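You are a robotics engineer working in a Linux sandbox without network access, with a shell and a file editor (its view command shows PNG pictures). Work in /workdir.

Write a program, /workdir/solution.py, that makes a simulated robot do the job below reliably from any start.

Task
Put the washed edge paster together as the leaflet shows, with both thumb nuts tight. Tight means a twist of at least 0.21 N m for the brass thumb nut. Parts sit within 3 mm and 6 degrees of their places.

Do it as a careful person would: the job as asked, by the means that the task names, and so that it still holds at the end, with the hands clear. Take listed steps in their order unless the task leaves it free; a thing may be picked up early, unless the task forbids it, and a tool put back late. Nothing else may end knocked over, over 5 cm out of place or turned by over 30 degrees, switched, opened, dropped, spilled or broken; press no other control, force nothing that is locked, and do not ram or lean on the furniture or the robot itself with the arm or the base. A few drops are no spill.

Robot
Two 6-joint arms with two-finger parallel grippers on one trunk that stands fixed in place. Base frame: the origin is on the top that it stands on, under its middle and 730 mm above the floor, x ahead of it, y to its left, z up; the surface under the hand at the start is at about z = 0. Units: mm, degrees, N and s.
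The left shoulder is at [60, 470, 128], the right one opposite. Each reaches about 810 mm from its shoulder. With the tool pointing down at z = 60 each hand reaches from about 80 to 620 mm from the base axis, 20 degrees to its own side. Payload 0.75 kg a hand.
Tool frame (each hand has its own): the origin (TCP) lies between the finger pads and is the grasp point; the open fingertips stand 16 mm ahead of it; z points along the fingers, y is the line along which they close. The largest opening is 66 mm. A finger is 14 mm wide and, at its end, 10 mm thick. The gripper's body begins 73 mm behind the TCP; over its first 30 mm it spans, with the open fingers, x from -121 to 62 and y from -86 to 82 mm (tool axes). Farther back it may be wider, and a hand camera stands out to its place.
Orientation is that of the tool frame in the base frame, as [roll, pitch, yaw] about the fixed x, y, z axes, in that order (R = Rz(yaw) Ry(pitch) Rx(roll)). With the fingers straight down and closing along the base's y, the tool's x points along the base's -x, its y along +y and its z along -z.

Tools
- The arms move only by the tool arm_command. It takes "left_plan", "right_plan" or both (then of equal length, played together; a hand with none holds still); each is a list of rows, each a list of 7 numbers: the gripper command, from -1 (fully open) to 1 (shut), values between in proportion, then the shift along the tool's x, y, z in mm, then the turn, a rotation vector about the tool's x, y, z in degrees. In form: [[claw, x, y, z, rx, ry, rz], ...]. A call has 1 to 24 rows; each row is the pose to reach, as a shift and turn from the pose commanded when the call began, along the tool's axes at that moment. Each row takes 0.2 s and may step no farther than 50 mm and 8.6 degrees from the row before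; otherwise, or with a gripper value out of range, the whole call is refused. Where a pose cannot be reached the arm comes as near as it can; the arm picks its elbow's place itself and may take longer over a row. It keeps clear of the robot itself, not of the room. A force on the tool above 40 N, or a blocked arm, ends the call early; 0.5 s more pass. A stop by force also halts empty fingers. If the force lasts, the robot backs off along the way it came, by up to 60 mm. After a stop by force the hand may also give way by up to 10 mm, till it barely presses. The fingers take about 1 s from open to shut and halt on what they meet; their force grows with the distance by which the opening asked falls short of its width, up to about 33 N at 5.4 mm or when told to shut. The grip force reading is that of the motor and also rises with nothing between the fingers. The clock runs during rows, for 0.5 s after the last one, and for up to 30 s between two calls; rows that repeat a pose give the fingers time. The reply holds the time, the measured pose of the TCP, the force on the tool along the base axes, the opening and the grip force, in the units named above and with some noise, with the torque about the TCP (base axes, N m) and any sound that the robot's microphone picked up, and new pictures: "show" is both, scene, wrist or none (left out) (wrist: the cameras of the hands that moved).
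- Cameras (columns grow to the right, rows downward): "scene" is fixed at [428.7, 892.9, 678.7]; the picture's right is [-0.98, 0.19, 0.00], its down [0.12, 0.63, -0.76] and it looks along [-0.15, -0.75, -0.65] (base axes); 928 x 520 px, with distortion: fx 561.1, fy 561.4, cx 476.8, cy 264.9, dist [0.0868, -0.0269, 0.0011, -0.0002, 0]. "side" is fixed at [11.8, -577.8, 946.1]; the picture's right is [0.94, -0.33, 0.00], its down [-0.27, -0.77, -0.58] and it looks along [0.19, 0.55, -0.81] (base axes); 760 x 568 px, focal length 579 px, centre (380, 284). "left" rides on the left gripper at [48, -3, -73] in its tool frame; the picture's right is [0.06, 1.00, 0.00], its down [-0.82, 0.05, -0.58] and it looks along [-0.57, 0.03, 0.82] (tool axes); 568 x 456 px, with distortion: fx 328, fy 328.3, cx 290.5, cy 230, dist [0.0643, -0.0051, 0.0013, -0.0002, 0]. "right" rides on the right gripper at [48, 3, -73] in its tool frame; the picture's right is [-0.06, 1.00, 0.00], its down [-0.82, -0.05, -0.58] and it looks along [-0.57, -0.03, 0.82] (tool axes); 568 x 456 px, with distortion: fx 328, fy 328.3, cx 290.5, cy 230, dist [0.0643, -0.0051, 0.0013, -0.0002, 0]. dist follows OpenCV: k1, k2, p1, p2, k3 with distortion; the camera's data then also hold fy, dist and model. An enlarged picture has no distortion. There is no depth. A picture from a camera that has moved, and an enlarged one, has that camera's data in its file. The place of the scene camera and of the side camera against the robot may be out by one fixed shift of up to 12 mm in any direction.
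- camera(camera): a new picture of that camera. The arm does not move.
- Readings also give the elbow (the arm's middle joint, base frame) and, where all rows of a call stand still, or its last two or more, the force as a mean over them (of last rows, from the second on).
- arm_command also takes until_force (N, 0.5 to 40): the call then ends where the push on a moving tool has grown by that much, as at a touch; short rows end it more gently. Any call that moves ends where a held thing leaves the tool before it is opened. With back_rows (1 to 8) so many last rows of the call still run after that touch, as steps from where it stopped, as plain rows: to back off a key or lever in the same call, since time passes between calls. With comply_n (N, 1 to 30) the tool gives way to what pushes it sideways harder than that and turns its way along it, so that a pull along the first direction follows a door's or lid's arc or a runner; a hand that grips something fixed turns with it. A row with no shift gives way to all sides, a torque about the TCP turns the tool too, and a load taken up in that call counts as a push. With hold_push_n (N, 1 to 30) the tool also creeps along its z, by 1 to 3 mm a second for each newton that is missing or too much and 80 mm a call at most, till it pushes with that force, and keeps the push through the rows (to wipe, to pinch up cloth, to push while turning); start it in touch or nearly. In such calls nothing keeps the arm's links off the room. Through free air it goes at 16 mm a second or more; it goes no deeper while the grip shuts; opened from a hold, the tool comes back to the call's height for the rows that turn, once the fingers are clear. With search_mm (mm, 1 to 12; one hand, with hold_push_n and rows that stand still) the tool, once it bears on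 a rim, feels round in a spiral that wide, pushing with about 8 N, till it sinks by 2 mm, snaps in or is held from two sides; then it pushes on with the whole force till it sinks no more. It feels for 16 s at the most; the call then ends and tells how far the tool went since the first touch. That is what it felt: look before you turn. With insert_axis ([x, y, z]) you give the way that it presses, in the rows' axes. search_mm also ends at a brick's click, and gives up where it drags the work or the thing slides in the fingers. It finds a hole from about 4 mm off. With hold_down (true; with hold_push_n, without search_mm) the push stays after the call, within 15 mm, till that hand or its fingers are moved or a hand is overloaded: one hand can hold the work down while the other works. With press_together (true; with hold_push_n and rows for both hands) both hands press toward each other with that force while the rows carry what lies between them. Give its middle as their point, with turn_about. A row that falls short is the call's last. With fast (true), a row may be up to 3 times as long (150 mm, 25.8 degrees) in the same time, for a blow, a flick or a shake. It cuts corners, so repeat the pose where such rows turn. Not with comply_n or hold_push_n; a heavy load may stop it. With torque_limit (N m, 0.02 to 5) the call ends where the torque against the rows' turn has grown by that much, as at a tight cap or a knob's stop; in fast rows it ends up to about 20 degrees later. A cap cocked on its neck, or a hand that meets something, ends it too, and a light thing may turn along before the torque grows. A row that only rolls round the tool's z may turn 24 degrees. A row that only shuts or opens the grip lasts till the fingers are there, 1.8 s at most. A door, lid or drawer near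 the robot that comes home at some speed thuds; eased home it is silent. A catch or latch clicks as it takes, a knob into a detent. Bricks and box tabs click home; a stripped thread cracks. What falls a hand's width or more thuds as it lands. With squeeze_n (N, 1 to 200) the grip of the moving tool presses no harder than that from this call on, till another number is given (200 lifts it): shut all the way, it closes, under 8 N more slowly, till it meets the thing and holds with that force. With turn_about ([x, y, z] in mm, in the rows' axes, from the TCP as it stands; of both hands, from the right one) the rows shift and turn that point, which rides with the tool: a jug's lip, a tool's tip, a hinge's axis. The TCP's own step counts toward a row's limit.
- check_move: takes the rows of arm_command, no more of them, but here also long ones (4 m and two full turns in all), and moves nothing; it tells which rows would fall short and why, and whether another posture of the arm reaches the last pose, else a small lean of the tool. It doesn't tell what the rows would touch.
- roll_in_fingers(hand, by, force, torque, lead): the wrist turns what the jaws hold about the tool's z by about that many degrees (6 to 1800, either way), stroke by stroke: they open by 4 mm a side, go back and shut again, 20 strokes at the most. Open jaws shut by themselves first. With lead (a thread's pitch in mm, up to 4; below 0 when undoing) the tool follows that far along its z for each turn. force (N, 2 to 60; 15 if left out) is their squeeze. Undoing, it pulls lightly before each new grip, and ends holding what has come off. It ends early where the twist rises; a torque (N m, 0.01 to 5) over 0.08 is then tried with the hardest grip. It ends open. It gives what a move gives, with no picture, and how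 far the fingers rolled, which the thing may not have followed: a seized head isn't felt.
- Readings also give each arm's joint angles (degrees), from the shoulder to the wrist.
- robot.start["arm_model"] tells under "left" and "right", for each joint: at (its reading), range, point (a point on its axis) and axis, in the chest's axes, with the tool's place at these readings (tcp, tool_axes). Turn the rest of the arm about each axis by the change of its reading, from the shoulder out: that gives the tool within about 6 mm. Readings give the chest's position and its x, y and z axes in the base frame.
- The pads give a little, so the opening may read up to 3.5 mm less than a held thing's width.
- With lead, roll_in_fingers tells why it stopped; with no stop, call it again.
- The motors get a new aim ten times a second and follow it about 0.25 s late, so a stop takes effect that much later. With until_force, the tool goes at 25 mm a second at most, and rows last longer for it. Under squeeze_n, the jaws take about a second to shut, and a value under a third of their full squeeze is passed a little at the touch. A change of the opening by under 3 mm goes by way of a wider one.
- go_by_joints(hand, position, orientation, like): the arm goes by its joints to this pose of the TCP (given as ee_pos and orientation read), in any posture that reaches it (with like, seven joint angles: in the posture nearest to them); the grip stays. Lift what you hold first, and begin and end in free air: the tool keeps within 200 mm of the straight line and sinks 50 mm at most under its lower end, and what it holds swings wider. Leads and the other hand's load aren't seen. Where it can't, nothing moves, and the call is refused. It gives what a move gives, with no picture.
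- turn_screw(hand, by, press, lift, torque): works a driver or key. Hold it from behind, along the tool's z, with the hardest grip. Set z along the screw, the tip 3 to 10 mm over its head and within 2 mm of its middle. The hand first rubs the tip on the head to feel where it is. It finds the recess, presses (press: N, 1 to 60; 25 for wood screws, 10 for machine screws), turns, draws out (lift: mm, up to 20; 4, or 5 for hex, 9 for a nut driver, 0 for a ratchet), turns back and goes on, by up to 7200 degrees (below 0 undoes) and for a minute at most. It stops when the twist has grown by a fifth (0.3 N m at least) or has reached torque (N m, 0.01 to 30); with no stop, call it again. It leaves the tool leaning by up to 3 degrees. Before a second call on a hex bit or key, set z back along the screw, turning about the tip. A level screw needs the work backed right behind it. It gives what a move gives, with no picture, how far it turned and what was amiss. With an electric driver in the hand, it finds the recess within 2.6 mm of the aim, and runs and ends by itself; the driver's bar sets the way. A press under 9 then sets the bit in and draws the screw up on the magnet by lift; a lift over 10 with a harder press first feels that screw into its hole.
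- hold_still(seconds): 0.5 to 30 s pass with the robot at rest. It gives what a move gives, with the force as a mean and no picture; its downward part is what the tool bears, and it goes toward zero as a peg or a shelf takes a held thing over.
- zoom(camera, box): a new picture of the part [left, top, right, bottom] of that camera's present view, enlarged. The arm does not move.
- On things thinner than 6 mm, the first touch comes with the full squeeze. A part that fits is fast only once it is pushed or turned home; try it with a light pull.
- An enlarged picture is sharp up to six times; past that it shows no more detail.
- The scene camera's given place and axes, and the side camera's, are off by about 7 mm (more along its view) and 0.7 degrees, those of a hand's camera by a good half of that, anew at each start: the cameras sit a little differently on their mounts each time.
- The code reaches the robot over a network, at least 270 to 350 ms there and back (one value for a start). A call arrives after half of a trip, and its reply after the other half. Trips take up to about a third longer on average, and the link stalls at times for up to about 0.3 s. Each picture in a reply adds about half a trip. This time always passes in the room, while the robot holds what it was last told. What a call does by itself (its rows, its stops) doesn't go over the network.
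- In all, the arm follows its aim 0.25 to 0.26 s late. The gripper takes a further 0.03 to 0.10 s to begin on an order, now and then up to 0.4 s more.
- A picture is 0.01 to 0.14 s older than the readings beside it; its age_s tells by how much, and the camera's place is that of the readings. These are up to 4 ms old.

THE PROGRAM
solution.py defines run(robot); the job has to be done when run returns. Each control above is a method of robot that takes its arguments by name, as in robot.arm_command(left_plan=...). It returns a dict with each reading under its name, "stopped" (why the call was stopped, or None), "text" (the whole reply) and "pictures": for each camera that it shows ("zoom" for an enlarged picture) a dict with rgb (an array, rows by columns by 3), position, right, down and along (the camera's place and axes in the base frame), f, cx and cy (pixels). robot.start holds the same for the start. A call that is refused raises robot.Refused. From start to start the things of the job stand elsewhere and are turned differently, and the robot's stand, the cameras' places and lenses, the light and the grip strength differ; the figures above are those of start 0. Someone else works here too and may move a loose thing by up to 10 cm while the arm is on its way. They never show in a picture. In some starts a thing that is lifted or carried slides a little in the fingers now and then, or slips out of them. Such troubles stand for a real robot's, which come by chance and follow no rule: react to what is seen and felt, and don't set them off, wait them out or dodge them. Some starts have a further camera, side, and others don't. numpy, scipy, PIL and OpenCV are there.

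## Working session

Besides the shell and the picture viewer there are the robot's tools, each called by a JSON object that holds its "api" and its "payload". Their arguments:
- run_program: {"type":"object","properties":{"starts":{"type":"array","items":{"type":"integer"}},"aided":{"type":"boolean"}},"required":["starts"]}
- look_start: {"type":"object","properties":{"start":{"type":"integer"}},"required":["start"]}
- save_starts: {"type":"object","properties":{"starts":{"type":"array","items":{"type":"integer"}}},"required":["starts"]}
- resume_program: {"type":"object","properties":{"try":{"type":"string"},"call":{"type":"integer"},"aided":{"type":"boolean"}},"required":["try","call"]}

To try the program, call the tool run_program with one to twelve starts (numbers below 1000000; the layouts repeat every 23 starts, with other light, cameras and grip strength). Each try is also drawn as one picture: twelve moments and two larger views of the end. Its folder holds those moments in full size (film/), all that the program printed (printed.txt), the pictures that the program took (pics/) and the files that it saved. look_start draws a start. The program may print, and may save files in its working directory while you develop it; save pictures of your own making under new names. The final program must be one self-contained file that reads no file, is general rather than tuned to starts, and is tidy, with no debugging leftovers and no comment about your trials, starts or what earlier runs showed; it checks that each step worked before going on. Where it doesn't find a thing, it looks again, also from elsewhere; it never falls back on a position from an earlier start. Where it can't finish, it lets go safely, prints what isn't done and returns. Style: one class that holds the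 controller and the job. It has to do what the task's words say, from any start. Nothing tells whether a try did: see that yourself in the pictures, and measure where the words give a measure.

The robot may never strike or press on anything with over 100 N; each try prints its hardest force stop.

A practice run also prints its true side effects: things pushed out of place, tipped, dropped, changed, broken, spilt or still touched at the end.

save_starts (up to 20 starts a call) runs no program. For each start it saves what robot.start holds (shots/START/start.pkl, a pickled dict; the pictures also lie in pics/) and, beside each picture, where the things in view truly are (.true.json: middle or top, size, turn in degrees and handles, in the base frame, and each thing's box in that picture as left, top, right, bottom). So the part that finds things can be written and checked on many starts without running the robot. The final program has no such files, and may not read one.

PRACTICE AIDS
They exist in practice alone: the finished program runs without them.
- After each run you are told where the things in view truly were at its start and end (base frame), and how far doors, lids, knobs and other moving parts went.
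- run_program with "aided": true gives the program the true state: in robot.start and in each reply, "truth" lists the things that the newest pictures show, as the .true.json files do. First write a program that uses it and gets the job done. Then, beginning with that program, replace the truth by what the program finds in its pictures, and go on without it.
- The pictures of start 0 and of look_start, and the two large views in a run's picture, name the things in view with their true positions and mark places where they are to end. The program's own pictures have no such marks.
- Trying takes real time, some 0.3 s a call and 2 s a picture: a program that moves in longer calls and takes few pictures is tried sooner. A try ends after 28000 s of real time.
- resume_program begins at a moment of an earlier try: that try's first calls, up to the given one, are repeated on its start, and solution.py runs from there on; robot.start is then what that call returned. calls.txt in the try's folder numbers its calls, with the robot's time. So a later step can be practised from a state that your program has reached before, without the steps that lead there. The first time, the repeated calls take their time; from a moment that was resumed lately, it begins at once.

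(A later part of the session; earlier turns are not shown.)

View /workdir/v/a.jpg

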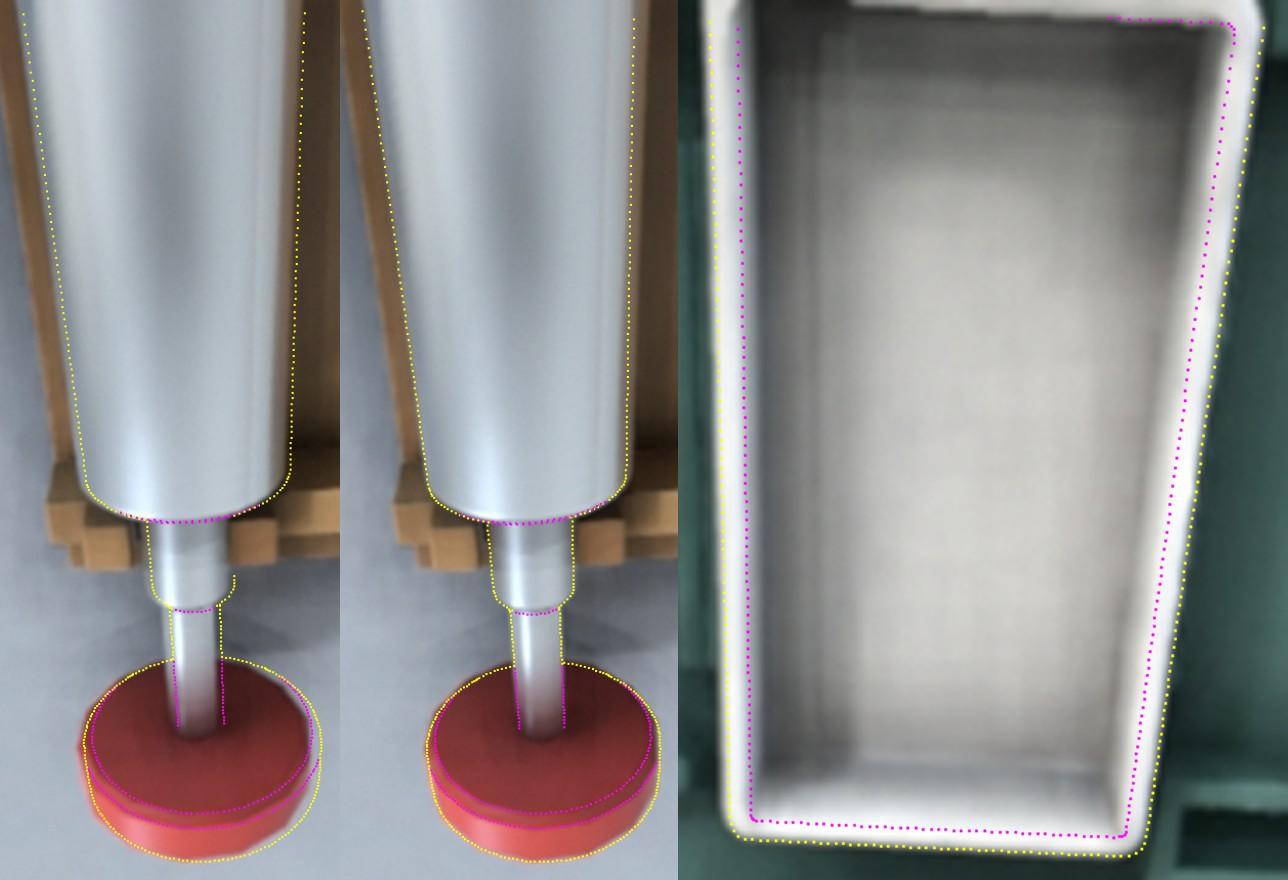

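```bash
cd /workdir; ls; wc -l src/*.py; cat src/a_geom.py src/b_view.py
```

```text
__pycache__
dev.py
dims.py
ex.py
harness.py
lay.py
lay.txt
mont.py
pics
pk.py
runs
shots
solution.py
src
start0
t1.py
t10.py
t11.py
t12.py
t13.py
t14.py
t2.py
t3.py
t4.py
t5.py
t6.py
t7.py
t8.py
t9.py
v
  173 src/a_geom.py
  255 src/b_view.py
  202 src/c_models.py
  131 src/d_arm.py
  247 src/e_plan.py
  296 src/g_job.py
 1304 total
import functools
import itertools
from types import SimpleNamespace as Record

import cv2
import numpy as np
from scipy.ndimage import gaussian_filter1d, maximum_filter1d
from scipy.spatial import ConvexHull
from scipy.spatial.transform import Rotation

X, Y, Z = np.eye(3)
DOWN = np.diag([-1.0, 1.0, -1.0, 1.0])


# ---------------------------------------------------------------- poses (4 x 4, mm, degrees)

def shift(x=0.0, y=0.0, z=0.0):
    pose = np.eye(4)
    pose[:3, 3] = x, y, z
    return pose


def turn(axis, degrees):
    pose = np.eye(4)
    pose[:3, :3] = cv2.Rodrigues(np.radians(degrees) * np.asarray(axis, float))[0]
    return pose


def inv(pose):
    out = np.eye(4)
    out[:3, :3] = pose[:3, :3].T
    out[:3, 3] = -pose[:3, :3].T @ pose[:3, 3]
    return out


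def carry(pose, points):
    return points @ pose[:3, :3].T + pose[:3, 3]


def from_step(step):
    """The pose that shifts by step[:3] and turns by the rotation vector step[3:]."""
    pose = turn(step[3:], 1.0)
    pose[:3, 3] = step[:3]
    return pose


def to_step(pose):
    return np.r_[pose[:3, 3], np.degrees(Rotation.from_matrix(pose[:3, :3]).as_rotvec())]


def unit(vectors):
    return vectors / (np.linalg.norm(vectors, axis=-1, keepdims=True) + 1e-12)


def yaw_of(pose):
    return np.degrees(np.arctan2(pose[1, 0], pose[0, 0]))


def wrap(degrees):
    return (degrees + 180.0) % 360.0 - 180.0


# ---------------------------------------------------------------- shapes: unions of convex solids

def solid(corners, colour=None, rounding=0.0):
    """A convex solid. One without a colour is only kept clear of, and never looked for in a picture."""
    return Record(corners=np.array(corners, float), colour=colour, rounding=rounding)


def block(xs, ys, zs, colour=None, rounding=0.0):
    return solid(list(itertools.product(xs, ys, zs)), colour, rounding)


def circle(radius, sides):
    angles = np.arange(sides) * 2 * np.pi / sides
    return radius * np.c_[np.cos(angles), np.sin(angles)]


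def peg(x, y, profile, colour=None, sides=16):
    """An upright round solid; profile lists (z, radius)."""
    return solid([(x + a, y + b, z) for z, r in profile for a, b in circle(r, sides)], colour)


def drum(profile, colour, sides=24):
    """A round solid about the x axis; profile lists (x, radius)."""
    return solid([(x, a, b) for x, r in profile for a, b in circle(r, sides)], colour)


def faces_and_edges(corners):
    hull = ConvexHull(corners)
    _, first, face_of = np.unique(hull.equations.round(5) + 0.0, axis=0, return_index=True, return_inverse=True)
    planes, face_of, edges = hull.equations[first], face_of.ravel(), []
    for i, triangle in enumerate(hull.simplices):
        for k, j in enumerate(hull.neighbors[i]):
            if j > i and planes[face_of[i], :3] @ planes[face_of[j], :3] < 0.99999:
                a, b = np.delete(triangle, k)
                edges.append((corners[a], corners[b], planes[face_of[i], :3], planes[face_of[j], :3]))
    return planes, edges


def depth_inside(shape, points):
    """How deep each point lies in the shape (below 0: about how far outside)."""
    height = shape.planes[:, :3] @ points.T + shape.planes[:, 3:]
    return -np.min([face.max(axis=0) for face in np.split(height, shape.first_plane[1:])], axis=0)


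def make_shape(solids, rims=(), spacing=1.0, coarse=5.0):
    """Planes for ray and clearance tests, and points along the edges that a camera can see.

    rims are further outlines on its top or bottom, such as holes, as (corner points, colour)."""
    planes, rows, colours, wire = [], [], [], []

    def add_edge(a, b, normal_a, normal_b, rounding, colour):
        count = max(1, round(np.linalg.norm(b - a) / spacing))
        for share in (np.arange(count) + 0.5) / count:
            rows.append(np.r_[a + share * (b - a), unit(b - a), normal_a, normal_b, rounding])
            colours.append(colour)

    for part in solids:
        faces, edges = faces_and_edges(part.corners)
        planes.append(faces)
        for edge in edges:
            wire.append(np.linspace(edge[0], edge[1], int(np.linalg.norm(edge[1] - edge[0]) / coarse) + 2))
            if part.colour:
                add_edge(*edge, part.rounding, part.colour)
    for outline, colour in rims:
        facing = Z if outline[0, 2] > 0 else -Z
        for a, b in zip(outline, np.roll(outline, -1, axis=0)):
            add_edge(a, b, facing, facing, -1.0, colour)
    corners = np.vstack([part.corners for part in solids])
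    shape = Record(solids=solids, planes=np.vstack(planes), low=corners.min(axis=0), high=corners.max(axis=0),
                   first_plane=np.cumsum([0] + [len(p) for p in planes[:-1]]), corners=corners)
    wire = np.vstack(wire)
    shape.wire = wire[np.unique((wire / 2).round(), axis=0, return_index=True)[1]]
    shape.middle = (shape.low + shape.high) / 2
    shape.radius = np.linalg.norm(corners - shape.middle, axis=1).max()
    if rows:
        rows = np.array(rows)
        points, normal_a, normal_b, rim = rows[:, :3], rows[:, 6:9], rows[:, 9:12], rows[:, 12] < 0
        overlap = (normal_a * normal_b).sum(axis=1, keepdims=True)
        covered = sum(depth_inside(shape, points + 0.15 * face + 0.3 * unit(overlap * face - other)) > 0
                      for face, other in ((normal_a, normal_b), (normal_b, normal_a)))
        keep = np.flatnonzero(rim | (covered == 0))
        keep = np.random.default_rng(0).permutation(keep)
        shape.edge = Record(point=points[keep], along=rows[keep, 3:6], normal_a=normal_a[keep],
                            normal_b=normal_b[keep], rounding=np.maximum(rows[keep, 12], 0), rim=rim[keep],
                            colour=np.array(colours)[keep])
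    return shape


def gap_between(shape_a, pose_a, shape_b, pose_b, far=30.0):
    """About how far apart two shapes are; below 0 where they overlap, and at most far."""
    if np.linalg.norm(carry(pose_a, shape_a.middle) - carry(pose_b, shape_b.middle)) > (
            shape_a.radius + shape_b.radius + far):
        return far
    gap, between = far, inv(pose_b) @ pose_a
    for shape, points in ((shape_b, carry(between, shape_a.wire)), (shape_a, carry(inv(between), shape_b.wire))):
        points = points[((points > shape.low - gap) & (points < shape.high + gap)).all(axis=1)]
        if len(points):
            gap = min(gap, -depth_inside(shape, points).max())
    return gap


def hidden_by(shape, eye, points, margin=0.0):
    """Whether the shape, grown by margin, lies between the eye and each point (all in the shape's axes)."""
    normals = shape.planes[:, :3].astype(np.float32)
    start = normals @ eye.astype(np.float32) + (shape.planes[:, 3] - margin).astype(np.float32)
    slope = (points - eye).astype(np.float32) @ normals.T
    slope[np.abs(slope) < 1e-6] = 1e-6
    cross = -start / slope
    enter = np.maximum.reduceat(np.where(slope < 0, cross, 0.0), shape.first_plane, axis=1)
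    leave = np.minimum.reduceat(np.where(slope > 0, cross, 1.0), shape.first_plane, axis=1)
    return (enter < leave).any(axis=1)


# ---------------------------------------------------------------- pictures

def camera_pose(picture):
    pose = np.eye(4)
    u, _, vt = np.linalg.svd(np.c_[picture["right"], picture["down"], picture["along"]])
    pose[:3, :3], pose[:3, 3] = u @ vt, picture["position"]
    return pose


def make_view(picture, white=None):
    """A picture with its lens, as log brightness and two colour shares, white balanced on the grey table."""
    rgb = np.asarray(picture["rgb"], np.float32) + 6.0
    if white is None:
        sample = rgb[::4, ::4].reshape(-1, 3)
        sample = sample[(sample.min(axis=1) > 65) & (sample.max(axis=1) < 1.35 * sample.min(axis=1))]
        white = np.median(sample / sample.mean(axis=1, keepdims=True), axis=0) if len(sample) > 50 else np.ones(3)
    rgb = cv2.GaussianBlur(rgb / np.float32(white), (0, 0), 0.7)
    red, green, blue = cv2.split(rgb)
    total = red + green + blue
    tone = cv2.merge([np.log(total / 3), 2.12 * (red - green) / total, 1.22 * (red + green - 2 * blue) / total])
    return Record(rgb=picture["rgb"], tone=tone, white=white, pose=camera_pose(picture), size=rgb.shape[1::-1],
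                  focal=np.array([picture["f"], picture.get("fy", picture["f"])]), masks={}, slopes=None,
                  centre=np.array([picture["cx"], picture["cy"]]) - 0.5,
                  dist=np.array(picture.get("dist", np.zeros(5)), float))


def project(view, points):
    """Pixels of points given in the camera's axes."""
    flat = points[..., :2] / np.maximum(points[..., 2:], 1.0)
    x, y = flat[..., 0], flat[..., 1]
    k1, k2, p1, p2 = view.dist[:4]
    square = np.minimum(x * x + y * y, 2.0)
    bent = flat * (1 + k1 * square + k2 * square ** 2)[..., None]
    bent[..., 0] += 2 * p1 * x * y + p2 * (square + 2 * x * x)
    bent[..., 1] += 2 * p2 * x * y + p1 * (square + 2 * y * y)
    return bent * view.focal + view.centre


def rays(view, pixels):
    """Directions, in the camera's axes, of the given pixels."""
    lens = np.array([[view.focal[0], 0, view.centre[0]], [0, view.focal[1], view.centre[1]], [0, 0, 1]])
    flat = cv2.undistortPoints(np.asarray(pixels, float).reshape(-1, 1, 2), lens, view.dist).reshape(-1, 2)
    return np.c_[flat, np.ones(len(flat))]


def in_picture(view, pixels, border=2):
    return ((pixels >= border) & (pixels <= np.array(view.size) - 1 - border)).all(axis=-1)


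HUES = {"green": (188, 22, 0.14), "blue": (246, 14, 0.28), "red": (33, 9, 0.42), "gold": (73, 8, 0.42),
        "wood": (57, 6, 0.28)}


def colour_mask(view, colour):
    """How well, from 0 to 1, each pixel has the colour; any colour not in HUES stands for a grey."""
    if colour not in view.masks:
        a, b = view.tone[..., 1], view.tone[..., 2]
        strength = np.hypot(a, b)
        if colour in HUES:
            hue, width, least = HUES[colour]
            off = np.abs(wrap(np.degrees(np.arctan2(b, a)) - hue))
            mask = np.clip(2.0 - off / width, 0, 1) * np.clip(2 * strength / least - 1, 0, 1)
        else:
            mask = np.clip(2.5 - strength / 0.1, 0, 1)
        view.masks[colour] = mask.astype(np.float32)
    return view.masks[colour]


def sample(image, pixels):
    pixels = pixels.astype(np.float32)
    return cv2.remap(image, pixels[..., 0], pixels[..., 1], cv2.INTER_LINEAR, borderMode=cv2.BORDER_REPLICATE)


def outline_mask(view, shape, pose):
    """The pixels that the shape covers when it has this pose in the camera's axes."""
    mask = np.zeros(view.size[::-1], np.uint8)
    for part in shape.solids:
        pixels = np.clip(project(view, carry(pose, part.corners)), -4000, 4000)
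        cv2.fillConvexPoly(mask, cv2.convexHull((pixels * 8).round().astype(np.int32)), 1, shift=3)
    return mask


def visible_edges(view, shape, pose, screens=(), most=500):
    """The edge points of a shape that this view shows. Poses are in the camera's axes.

    screens lists (shape, pose, margin) of other things that may stand in the way."""
    edge, eye = shape.edge, inv(pose)[:3, 3]
    sight = unit(edge.point - eye)
    face_a, face_b = -(edge.normal_a * sight).sum(axis=1), -(edge.normal_b * sight).sum(axis=1)
    contour = face_a * face_b < 0
    sharp = (edge.normal_a * edge.normal_b).sum(axis=1) < 0.8
    crease = (np.minimum(face_a, face_b) > 0.08) & (sharp | edge.rim) & (edge.colour != "black")
    side = np.cross(sight, edge.along)
    index = np.flatnonzero((contour | crease) & (np.linalg.norm(side, axis=1) > 0.25))
    index = index[in_picture(view, project(view, carry(pose, edge.point[index])), 3)][:3 * most]
    middle = unit(edge.normal_a[index] + edge.normal_b[index])
    side = unit(side[index])
    side *= np.where((side * middle).sum(axis=1) < 0, -1, 1)[:, None]
    clear = ~hidden_by(shape, eye, edge.point[index] + 0.2 * middle - 0.3 * sight[index])
    points = edge.point[index] + edge.rounding[index, None] * (
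        np.where(contour[index, None], side, middle) - np.sqrt(2) * middle)
    seen = carry(pose, points)
    clear &= seen[:, 2] > 20
    for other, other_pose, margin in screens:
        back = inv(other_pose)
        clear[clear] = ~hidden_by(other, back[:3, 3], carry(back, seen[clear]), margin)
    keep = np.flatnonzero(clear)[:most]
    index, points, seen, side = index[keep], points[keep], seen[keep], side[keep]
    pixels = project(view, seen)
    tangent = unit(project(view, seen + 0.1 * edge.along[index] @ pose[:3, :3].T) - pixels)
    normal = np.c_[tangent[:, 1], -tangent[:, 0]]
    outward = project(view, seen + 0.1 * side @ pose[:3, :3].T) - pixels
    normal *= np.where((normal * outward).sum(axis=1) < 0, -1, 1)[:, None]
    outer = contour[index] & ~hidden_by(shape, eye, eye + 1.6 * (edge.point[index] + 1.5 * side - eye))
    return Record(index=index, point=points, pixel=pixels, normal=normal, contour=contour[index], outer=outer,
                  colour=edge.colour[index])


def edge_strength(view, edges, reach):
    """For each edge point, how much the picture looks like that edge at -reach .. reach pixels across it."""
    if view.slopes is None:
        weighted = view.tone * np.float32([1.0, 1.3, 1.3])
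        view.slopes = [cv2.Scharr(weighted, -1, *order, scale=1 / 32) for order in ((1, 0), (0, 1))]
    normal = edges.normal[:, None, :]
    tangent = normal[..., ::-1] * (1, -1)
    line = edges.pixel[:, None, :] + np.arange(-reach, reach + 1)[None, :, None] * normal
    slope_x, slope_y = (sum(sample(s, line + k * tangent) for k in (-2, -1, 0, 1, 2)) / 5 for s in view.slopes)
    across = np.linalg.norm(slope_x * normal[..., :1] + slope_y * normal[..., 1:], axis=2)
    along = np.linalg.norm(slope_x * tangent[..., :1] + slope_y * tangent[..., 1:], axis=2)
    weight = np.clip(1.5 - 2.5 * along / (across + 1e-4), 0, 1) * in_picture(view, line)
    for colour in set(edges.colour):
        rows = edges.colour == colour
        mask = colour_mask(view, colour)
        inner, beyond = (sample(mask, line[rows] + k * normal[rows]) for k in (-2.5, 2.5))
        if colour in HUES:
            weight[rows] *= np.where(edges.outer[rows, None], inner * (1 - 0.85 * beyond), inner * beyond)
        else:
            weight[rows] *= 0.15 + 0.85 * inner
    return across, weight


def find_peaks(across, weight, count=6):
    """The strongest few edges on each search line: where they are (pixels) and how good (0 to 1)."""
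    before, here, after = across[:, :-2], across[:, 1:-1], across[:, 2:]
    good = np.where((here > before) & (here >= after), weight[:, 1:-1] * here ** 2 / (here ** 2 + 0.02 ** 2), 0)
    place = np.arange(here.shape[1]) - here.shape[1] // 2 + 0.5 * (after - before) / np.maximum(
        2 * here - before - after, 1e-6) * (good > 0)
    best = np.argsort(-good, axis=1)[:, :count]
    return np.take_along_axis(place, best, 1), np.take_along_axis(good, best, 1)


def edge_jacobian(view, edges, pose):
    """Pixels that each edge point moves across its edge for a step of the shape in its own axes."""
    seen = carry(pose, edges.point)
    scale = edges.normal * view.focal / seen[:, 2:]
    pull = np.c_[scale, -(scale * seen[:, :2]).sum(axis=1) / seen[:, 2]] @ pose[:3, :3]
    return np.c_[pull, np.radians(np.cross(edges.point, pull))]


def settle(jacobian, place, good, starts, offset, widths, worth):
    """From each start, climb to the nearest step that lays the edges on peaks. Steps are in units of the prior."""
    steps = starts
    for width in widths:
        miss = place[None] - (steps @ jacobian.T).astype(np.float32)[..., None]
        like = good[None] * np.exp(-0.5 * (miss / width) ** 2)
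        total = like.sum(axis=2) + 0.15
        share = like.sum(axis=2) / total * worth / width ** 2
        pull = (like * miss).sum(axis=2) / total * worth / width ** 2
        stiffness = np.einsum("sn,ni,nj->sij", share, jacobian, jacobian, optimize=True) + np.eye(len(offset))
        steps = steps + np.linalg.solve(stiffness, (pull @ jacobian - steps - offset)[..., None])[..., 0]
    score = worth * np.log(total / 0.15).sum(axis=1) - 0.5 * ((steps + offset) ** 2).sum(axis=1)
    return steps, score, stiffness, like.max(axis=2)


def best_starts(jacobian, place, good, offset, reach, rng, keep=10):
    """Search the whole prior, from coarse to fine, for the steps that lay most edges on peaks."""
    table = np.zeros((len(place), 2 * reach + 1), np.float32)
    np.maximum.at(table, (np.arange(len(place))[:, None], np.clip(place.round().astype(int) + reach, 0, 2 * reach)),
                  good)
    rows, size = np.arange(len(place)) * table.shape[1], len(offset)
    moves, directions = np.linalg.eigh(jacobian.T @ jacobian / len(place))
    moves = np.sqrt(np.maximum(moves, 1e-9))
    steps = np.vstack([np.zeros(size), 1.2 * rng.normal(size=(2500, size)) - offset])
    width = max(moves.max() / 5, 1.0)
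    while True:
        field = gaussian_filter1d(maximum_filter1d(table, int(width) * 2 + 1, axis=1), 0.6 * width, axis=1)
        columns = np.clip((steps @ jacobian.T).round().astype(int) + reach, 0, 2 * reach)
        score = field.ravel()[rows + columns].mean(axis=1) - 0.003 * ((steps + offset) ** 2).sum(axis=1)
        steps = steps[np.argsort(-score)[:60]]
        if width <= 1.0:
            break
        width = max(width / 1.7, 1.0)
        spread = np.minimum(1.3 * width / moves, 0.6)
        steps = np.vstack([steps, np.repeat(steps, 25, axis=0) + rng.normal(size=(1500, size)) * spread @ directions.T])
    chosen = [steps[0]]
    for step in steps[1:]:
        if len(chosen) < keep and min(np.linalg.norm((step - other) @ directions * moves) for other in chosen) > 1.0:
            chosen.append(step)
    return np.array(chosen)


def fit_shape(views, shape, guess, spread, search=True, most=400):
    """Lay a shape's edges on the pictures.

    views lists (view, the camera's pose, screens) in the axes of guess. spread (6 x k) is the square root of
    the guess's covariance, as steps in the shape's own axes. Gives the pose, its covariance and the share of
    the edges that were found."""
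    rng = np.random.default_rng(1)
    offset, pose = np.zeros(spread.shape[1]), guess
    fit = Record(pose=guess, support=0.0, outer_support=0.0, count=0, covariance=spread @ spread.T, score=0.0)
    for stage in ("wide", "near", "fine") if search else ("near", "fine"):
        seen = []
        for view, camera, screens in views:
            back = inv(camera)
            edges = visible_edges(view, shape, back @ pose, [(s, back @ p, m) for s, p, m in screens], most)
            if len(edges.index) >= 8:
                seen.append((view, edges, edge_jacobian(view, edges, back @ pose) @ spread))
        if not seen:
            return fit
        jacobian = np.vstack([item[2] for item in seen])
        doubt = np.percentile(np.linalg.norm(jacobian, axis=1), 90)
        reach = int(np.clip({"wide": 3 * doubt + 4, "near": min(doubt + 4, 9), "fine": 4}[stage], 4, 110))
        peaks = [find_peaks(*edge_strength(view, edges, reach + 1), count=min(reach // 2 + 1, 12))
                 for view, edges, _ in seen]
        place, good = (np.vstack(column).astype(np.float32) for column in zip(*peaks))
        worth = min(1.0, 60.0 / len(place))
        if stage == "fine":
            starts, widths = np.zeros((1, len(offset))), (1.2, 1.0, 0.8, 0.8, 0.8, 0.8)
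        else:
            narrow = 1.0 if stage == "wide" else min(1.0, 3.0 / doubt)
            starts = narrow * best_starts(jacobian * narrow, place, good, offset * narrow, reach, rng)
            widths = (2.0, 1.5, 1.2, 1.0, 1.0)
        steps, score, stiffness, found = settle(jacobian, place, good, starts, offset, widths, worth)
        best = np.argmax(score)
        offset, pose = offset + steps[best], pose @ from_step(spread @ steps[best])
    outer = np.concatenate([edges.outer for _, edges, _ in seen])
    found = np.minimum(found[best] / 0.4, 1.0)
    return Record(pose=pose, support=found.mean(), outer_support=found[outer].mean() if outer.any() else 0.0,
                  count=len(found), covariance=spread @ np.linalg.inv(stiffness[best]) @ spread.T,
                  score=score[best], surprise=np.linalg.norm(offset))


def spread_of(millimetres, degrees, axes=np.eye(4)):
    """A spread (6 x 6) for shifts along and turns about the given axes, which are a pose in the shape's own."""
    spread = np.zeros((6, 6))
    spread[:3, :3] = spread[3:, 3:] = axes[:3, :3]
    spread[:3, 3:] = np.radians(np.cross(axes[:3, 3], axes[:3, :3].T).T)
    return spread * np.r_[np.broadcast_to(millimetres, 3), np.broadcast_to(degrees, 3)]


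def root_of(covariance):
    sizes, directions = np.linalg.eigh(covariance)
    return directions * np.sqrt(np.maximum(sizes, 1e-9))
```

```bash
cd /workdir; cat src/c_models.py src/d_arm.py
```

```text
# ---------------------------------------------------------------- the edge paster and what stands around it

def frame_shape():
    """Origin under the middle of the base plate; x to the right and y to the rear, seen from the label."""
    parts = [block((-105, 105), (-80, 80), (0, 14), "green", 3.0)]

    def wall(xs, ys, top, rounding=0.4):
        parts.append(block(xs, ys, (13.99, top), "green", rounding))

    for side in (-1, 1):
        def across(*values):
            return [side * value for value in values]

        wall(across(71.85, 84.15), (19.9, 41.7), 93, 1.0)
        wall(across(71.85, 84.15), (-25.7, -3.9), 93, 1.0)
        wall(across(71.85, 84.15), (-25.7, 41.7), 34, 1.0)
        parts.append(peg(78 * side, 31, [(92.99, 4), (117.8, 4), (119, 3)], "steel"))
        parts.append(peg(78 * side, -15, [(92.99, 3), (99.8, 3), (101.8, 2)], "steel"))
        wall(across(46.6, 50.6), (-10, 26), 22)
        wall((-30, 30), np.add(8, across(28.1, 32)), 22)
        wall(across(40.6, 45.6), (42.2, 67.6), 26)
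        for xs, ys in (((40.5, 44.5), (-73.4, -22.7)), ((53.6, 57.6), (-73.4, -22.7)),
                       ((40.5, 57.6), (-73.4, -69.6)), ((40.5, 57.6), (-26.6, -22.7))):
            wall(across(*xs), ys, 26)
    wall((-45.6, 45.6), (62.6, 67.6), 26)
    wall((-30, 30), (39.9, 43.4), 22)
    return make_shape(parts, spacing=1.5)


def bearing_shape(colour, floor, height):
    parts = [block((-13, 13), (-11.1, 11.1), (0, floor), colour)]
    for side in (-1, 1):
        cheek = [(5.5, floor - 0.01), (11.1, floor - 0.01), (11.1, height), (7.2, height), (5.5, height - 1.7)]
        parts.append(solid([(x, side * y, z) for x in (-13, 13) for y, z in cheek], colour))
        flange = [(8.3, 0), (13, 0), (13, height), (6.8, height), (6.8, 3)]
        parts += [solid([(end * x, side * y, z) for y in (11.09, 16) for x, z in flange], colour) for end in (-1, 1)]
    return make_shape(parts, spacing=0.5)


def roller_shape(radius, knob):
    parts = [drum([(-94, 5), (101 if knob else 94, 5)], "steel", 16),
             drum([(-64, 6.5), (-62, 8), (62, 8), (64, 6.5)], "steel"),
             drum([(-38, radius - 0.7), (-37.3, radius), (37.3, radius), (38, radius - 0.7)], "steel", 36)]
    if knob:
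        parts.append(drum([(100, 24), (102, 26), (112, 26), (114, 24)], "red", 36))
    return make_shape(parts)


def rounded_outline(half_x, half_y, radius, z):
    corner = circle(radius, 16)
    return np.array([(sx * (half_x - radius) + corner[k % 16, 0], sy * (half_y - radius) + corner[k % 16, 1], z)
                     for first, (sx, sy) in enumerate(((1, 1), (-1, 1), (-1, -1), (1, -1)))
                     for k in range(4 * first, 4 * first + 5)])


def trough_shape():
    body = solid(np.vstack([rounded_outline(46, 27.5, 2.5, z) for z in (0, 26)]), "white", 0.6)
    return make_shape([body], [(rounded_outline(43.2, 24.7, 1.0, 25.8), "white")])


def keeper_shape():
    holes = [(np.c_[circle(4.6, 24) + (0, y), np.full(24, z)], "steel") for y in (-23, 23) for z in (0, 12)]
    return make_shape([block((-11, 11), (-36, 36), (0, 12), "steel", 0.3)], holes, 0.7)


def nut_shape():
    parts = [peg(0, 0, [(5.5, 13.75), (17, 13.75)], "gold", 24), peg(0, 0, [(0, 8.5), (5.51, 8.5)], "gold", 24)]
    return make_shape(parts, [(np.c_[circle(4.25, 24), np.full(24, z)], "gold") for z in (0, 17)], 0.5)


def wiper_shape():
    return make_shape([block((-40, 40), (0, 10), (0, 75), "red", 0.5), block((-40, 40), (0, 18), (0, 14), "red", 0.5),
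                       block((-37, 37), (-17.5, 0.01), (35, 39), "red", 0.5)])


def feed_table_shape():
    legs = [block((45 * side, 53 * side), (-27, 15), (0, 55), "gold", 0.6) for side in (-1, 1)]
    return make_shape([block((-53, 53), (-27, 27), (49, 55), "gold", 0.6),
                       block((-4, 4), (-27, 11), (49, 78), "gold", 0.6)] + legs)


def cradle_shape():
    parts = [block((-75, 75), (-62, 62), (0, 8.5), "wood", 0.3)]
    for xs in ((-57.5, -47.5), (47.5, 57.5)):
        parts.append(block(xs, (-59, 59), (8.49, 26), "wood"))
        parts += [block(xs, ys, (25.99, 36), "wood") for ys in ((-59, -46), (-27, -12), (12, 27), (46, 59))]
    return make_shape(parts, spacing=1.5)


def leaflet_shape():
    board = [(x, y, z) for x in (-210, 210) for y, z in ((-96.5, 3), (-93, 0), (46.5, 262), (43, 265))]
    return make_shape([solid(board, "white"), block((-175, 175), (-90, 96), (0, 4))], spacing=3.0, coarse=15.0)


def open_tips_shape():
    """The outline of the wide open fingertips, exact as the hand's own camera sees it."""
    corners = ((8.5, 33.1, 16), (-1.4, 32.6, 16), (-1.4, 33.1, 16), (18.1, 52, -30), (-16.3, 36.3, -30))
    shape = make_shape([solid([(x, side * y, z) for x, y, z in corners], "black") for side in (-1, 1)], spacing=0.5)
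    shape.edge = Record(**{name: rows[shape.edge.point[:, 2] > -29] for name, rows in vars(shape.edge).items()})
    return shape


@functools.lru_cache(maxsize=None)
def finger_shape(opening):
    """Both fingers in the tool's axes, opened by a whole number of millimetres."""
    wedge = ((FINGERTIP, (-1.5, 8.5), (0, 1.2)), (-47, (-26, 28), (4.7, 26.5)), (-59, (-27, 28), (5.7, 26.5)),
             (-74, (-22, 22), (6.5, 26.5)))
    return make_shape([solid([(x, side * (opening / 2 + y), z) for z, xs, ys in wedge for x in xs for y in ys])
                       for side in (-1, 1)])


@functools.lru_cache(maxsize=None)
def hand_shape(opening):
    rail = [(a * x, b * y, z) for x, y in ((22, 80), (31, 15)) for a in (-1, 1) for b in (-1, 1) for z in (-74, -108)]
    housing = ((-121, -102), (-100, -89), (-28, -103), (-28, -125), (-118, -138))
    camera = ((52, -68), (30, -76), (30, -86), (53, -92), (64, -81))
    return make_shape(finger_shape(opening).solids + [
        solid(rail), solid([(x, y, z) for x, z in housing for y in (-23, 23)]),
        solid([(x, y, z) for x, z in camera for y in (-10, 10)]), block((-34, 34), (-42, 42), (-235, -108))],
        coarse=6.0)


def grasps_round(point, axis, width, bite=6.0, cost=0.0):
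    """Grasps that close along the axis on the point, from every side; the fingertips pass it by bite."""
    side = np.roll(axis, 1)
    level = np.eye(4)
    level[:3] = np.c_[np.cross(axis, side), axis, side, point]
    return [(level @ turn(Y, angle) @ turn(Z, flip) @ shift(-PAD_MIDDLE, 0, bite - FINGERTIP), width, cost)
            for angle in range(0, 360, 10) for flip in (0, 180)]


def resting_poses(shape, centre, twins):
    """The different ways in which a shape with this centre of mass can lie on the table, upright first."""
    planes, downs, rests = faces_and_edges(shape.corners)[0], [], []
    for plane in planes[np.argsort(planes[:, 2])]:
        down, height = plane[:3], plane[:3] @ centre + plane[3]
        stable = (planes[:, :3] @ (centre - height * down) + planes[:, 3]).max() < 1e-3
        if stable and all((twins[:, :3, :3] @ down @ other).max() < 0.985 for other in downs):
            axis = np.cross(down, -Z) if abs(down[2]) < 0.9999 else X
            downs.append(down)
            rests.append(shift(z=-plane[3]) @ turn(unit(axis), np.degrees(np.arccos(np.clip(-down[2], -1, 1)))))
    return rests


def make_kind(name, shape, colour, centre=(0, 0, 0), grasps=(), twins=(np.eye(4),), round_about=None):
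    """twins are the turns that lay the part onto itself; round_about is the axis of a round part."""
    kind = Record(name=name, shape=shape, colour=colour, twins=np.array(twins), round_about=round_about,
                  centre=np.array(centre, float), rests=[np.eye(4)])
    if grasps:
        kind.grasps, kind.widths, kind.costs = (np.array(column) for column in zip(*grasps))
        kind.rests = resting_poses(shape, kind.centre, kind.twins)
    return kind


FINGERTIP, PAD_MIDDLE = 16.0, 2.5
HALF_TURNS = [np.eye(4), turn(Z, 180)]
ROLLS = [turn(X, angle) for angle in range(0, 360, 10)]

FRAME = make_kind("frame", frame_shape(), "green")
CRADLE = make_kind("cradle", cradle_shape(), "wood", twins=HALF_TURNS)
LEAFLET = make_kind("leaflet", leaflet_shape(), "white")
TROUGH = make_kind("trough", trough_shape(), "white", (0, 0, 10), grasps_round((0, 0, 20), Y, 55), HALF_TURNS)
BRASS_BEARING = make_kind(
    "brass bearing", bearing_shape("gold", 12, 24), "gold", (0, 0, 11),
    grasps_round((0, 0, 9), X, 26, 5), HALF_TURNS)
BLUE_BEARING = make_kind(
    "blue bearing", bearing_shape("blue", 22, 34), "blue", (0, 0, 15),
    grasps_round((0, 0, 19), X, 26, 5), HALF_TURNS)
STEEL_ROLLER = make_kind(
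    "steel roller", roller_shape(18, True), "red", (10, 0, 0), grasps_round((10, 0, 0), Y, 36, 9), ROLLS, X)
RUBBER_ROLLER = make_kind(
    "rubber roller", roller_shape(15, False), "steel", (0, 0, 0), grasps_round((0, 0, 0), Y, 30, 9),
    [half @ roll for half in HALF_TURNS for roll in ROLLS], X)
KEEPER = make_kind(
    "keeper plate", keeper_shape(), "steel", (0, 0, 6), grasps_round((0, 0, 6), X, 22, 3),
    HALF_TURNS + [shift(z=12) @ turn(axis, 180) for axis in (X, Y)])
NUT = make_kind(
    "thumb nut", nut_shape(), "gold", (0, 0, 10), grasps_round((0, 0, 11), X, 27.5, 5),
    [turn(Z, angle) for angle in range(0, 360, 15)], Z)
FEED_TABLE = make_kind(
    "feed table", feed_table_shape(), "gold", (0, -3, 43), grasps_round((0, -5, 66), X, 8, 7))
WIPER = make_kind("wiper", wiper_shape(), "red", (0, 5, 34), grasps_round((0, 5, 60), Y, 10, 8))

# The leaflet's steps: the part, its places in the frame, and the height of its origin where it first meets the frame.
STEPS = [(TROUGH, [(0, 8, 14)], 22),
         (BRASS_BEARING, [(-78, 8, 34), (78, 8, 34)], 93),
         (STEEL_ROLLER, [(0, 8, 51)], 64),
         (BLUE_BEARING, [(-78, 8, 58), (78, 8, 58)], 93),
         (RUBBER_ROLLER, [(0, 8, 85)], 98),
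         (KEEPER, [(-78, 8, 93), (78, 8, 93)], 119),
         (NUT, [(-78, 31, 105), (78, 31, 105)], 119),
         (FEED_TABLE, [(0, -42, 14)], 26),
         (WIPER, [(0, 44, 14)], 26)]

PEDESTAL = make_shape([peg(0, 0, [(-128, 112), (-112, 112)], sides=8), peg(0, 0, [(-112, 76), (-45, 76)], sides=12),
                       peg(0, 0, [(-45, 62), (35, 55)], sides=12)], coarse=12.0)
UPPER_ARM = make_shape([block((-22, 22), (-22, 22), (30, 290)), block((-30, 85), (-48, 48), (270, 330))], coarse=12.0)
MAST = make_shape([peg(-10, 0, [(0, 52), (150, 45)], sides=12),
                   solid([(x + a, b, z) for x, z in ((-10, 140), (-120, 600)) for a, b in circle(36, 8)])], coarse=12.0)
OPEN_TIPS = open_tips_shape()


# ---------------------------------------------------------------- the arms

LINKS = (((0, 0, 0), Z), ((0, 0, 0), Y), ((59.55, 0, 300), Y), ((0, 0, 300), Z), ((0, 0, 0), Y), ((0, 0, 0), Z))
HAND_LENGTH = 199.7
LOWEST = np.array([-150.0, -80.0, 24.0, -110.0, 15.0, -168.0])
HIGHEST = np.array([150.0, 68.5, 168.0, 110.0, 122.0, 168.0])
FRICTION = np.array([0.1, 0.75, 0.4, 0.17, 0.2, 0.17])
# How far each hidden error may be: the joints' zeros, the shoulder's pose, the hand's pose on the wrist.
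ERROR_SIZES = np.array([2.0, 1.0, 1.3, 3.0, 1.6, 2.6, 25, 25, 2, 0.3, 0.3, 0.1, 1.5, 1.5, 1.5, 0.3, 0.3, 0.3])


def link_poses(shoulder, joints):
    poses = [shoulder]
    for (offset, axis), angle in zip(LINKS, joints):
        link = turn(axis, angle)
        link[:3, 3] = offset
        poses.append(poses[-1] @ link)
    return poses[1:]


def tool_pose(shoulder, joints):
    return link_poses(shoulder, joints)[-1] @ shift(z=HAND_LENGTH)


def solve_joints(shoulder, tools):
    """The joint angles, elbow up, for any stack of tool poses. Out of reach, the elbow comes out straight."""
    local = inv(shoulder) @ tools
    x, y, z = np.moveaxis(local[..., :3, 3] - HAND_LENGTH * local[..., :3, 2], -1, 0)
    upper, fore, crook = np.hypot(59.55, 300), 300.0, np.arctan2(59.55, 300)
    bend = np.arccos(np.clip((x * x + y * y + z * z - upper ** 2 - fore ** 2) / (2 * upper * fore), -1, 1))
    waist = np.arctan2(y, x)
    lift = np.arctan2(np.hypot(x, y), z) - np.arctan2(fore * np.sin(bend), upper + fore * np.cos(bend))
    cos, sin = np.cos([waist, lift + bend])[..., None], np.sin([waist, lift + bend])[..., None]
    outward = cos[0] * local[..., 0, :3] + sin[0] * local[..., 1, :3]
    row_x = cos[1] * outward - sin[1] * local[..., 2, :3]
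    row_y = cos[0] * local[..., 1, :3] - sin[0] * local[..., 0, :3]
    row_z = sin[1] * outward + cos[1] * local[..., 2, :3]
    return np.degrees(np.stack([waist, lift - crook, bend + crook, np.arctan2(row_y[..., 2], row_x[..., 2]),
                                np.arccos(np.clip(row_z[..., 2], -1, 1)),
                                np.arctan2(row_z[..., 1], -row_z[..., 0])], axis=-1))


def read_tool(reply, hand):
    pose = shift(*reply[hand + "_ee_pos"])
    pose[:3, :3] = Rotation.from_euler("xyz", reply[hand + "_orientation"], degrees=True).as_matrix()
    return pose


def gravity_sag(joints):
    """By how many degrees the soft joints hang below their aim."""
    upper, fore = np.sin(np.radians([joints[1] + 11, joints[1] + joints[2]]))
    return np.array([0, 0.62 * (upper + fore), 0.58 * fore, 0, 0, 0])


def make_arm(hand, start):
    """An arm as its readings have it (drawn_...) and as it truly stands (shoulder, zeros, tip, mount)."""
    chest = shift(*start["chest position"]).round()
    shoulder = chest @ shift(*start["arm_model"][hand]["point"][1])
    tool = read_tool(start, hand)
    joints = solve_joints(shoulder, tool)
    mount = inv(tool) @ camera_pose(start["pictures"][hand])
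    arm = Record(hand=hand, drawn_shoulder=shoulder, drawn_mount=mount, mount=mount,
                 reading=joints, intent=joints, aim=joints - gravity_sag(joints), leaning=np.zeros(6),
                 claw=-1.0, opening=start[hand + "_opening"], load=None)
    return with_errors(arm, np.zeros(len(ERROR_SIZES)))


def with_errors(arm, errors):
    sizes = errors * ERROR_SIZES
    arm.errors, arm.zeros = errors, sizes[:6]
    arm.shoulder, arm.tip = arm.drawn_shoulder @ from_step(sizes[6:12]), from_step(sizes[12:])
    return arm


def tool_at(arm, joints):
    """Where the tool truly is at these joint readings."""
    return tool_pose(arm.shoulder, joints + arm.zeros) @ arm.tip


def joints_for(arm, tools):
    return solve_joints(arm.shoulder, tools @ inv(arm.tip)) - arm.zeros


def strain(arm, joints):
    """A cost that grows near the joints' limits and is infinite beyond them."""
    room = np.minimum(joints - LOWEST, HIGHEST - joints)
    room[..., 2] = np.minimum(room[..., 2], joints[..., 2] + arm.zeros[2] - LOWEST[2])
    cost = (np.exp(-np.maximum(room, 0) / (5, 2, 9, 25, 6, 5))).sum(axis=-1)
    return np.where(room.min(axis=-1) < 0, np.inf, cost)


def lean_into_reach(arm, tool, most=40.0):
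    """Joints that bring the TCP there with the hand tipped toward the shoulder as little as may be, or None."""
    joints = joints_for(arm, tool)
    if np.isfinite(strain(arm, joints)):
        return joints
    x, y = unit(tool[:2, 3] - arm.shoulder[:2, 3])
    leans = Rotation.from_rotvec(np.radians(np.arange(0.1, most, 0.1))[:, None] * (y, -x, 0)).as_matrix()
    tools = np.repeat(tool[None], len(leans), axis=0)
    tools[:, :3, :3] = leans @ tool[:3, :3]
    joints = joints_for(arm, tools)
    within = np.flatnonzero(np.isfinite(strain(arm, joints)))
    return joints[within[0]] if len(within) else None


def frame_in_camera(arm, errors, joints, frame):
    trial = with_errors(Record(**vars(arm)), errors)
    return inv(tool_at(trial, joints) @ trial.mount) @ frame


def error_effects(arm, joints, frame):
    """The step of the frame, as the camera sees it, for each of the arm's hidden errors (6 x errors)."""
    back = inv(frame_in_camera(arm, arm.errors, joints, frame))
    return np.array([to_step(back @ frame_in_camera(arm, arm.errors + nudge, joints, frame)) / 0.01
                     for nudge in 0.01 * np.eye(len(arm.errors))]).T


def fit_errors(arm, sightings, frame):
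    """Find the hidden errors that explain all sightings of the frame. Gives their covariance."""
    floor = np.diag([0.4, 0.4, 0.5, 0.12, 0.12, 0.12]) ** 2
    for _ in range(3):
        stiffness, pull = np.eye(len(arm.errors)), -arm.errors
        for joints, seen, covariance in sightings:
            effects = error_effects(arm, joints, frame)
            miss = to_step(inv(frame_in_camera(arm, arm.errors, joints, frame)) @ seen)
            weight = np.linalg.inv(covariance + floor)
            stiffness, pull = stiffness + effects.T @ weight @ effects, pull + effects.T @ weight @ miss
        with_errors(arm, arm.errors + np.linalg.solve(stiffness, pull))
    return np.linalg.inv(stiffness)
```

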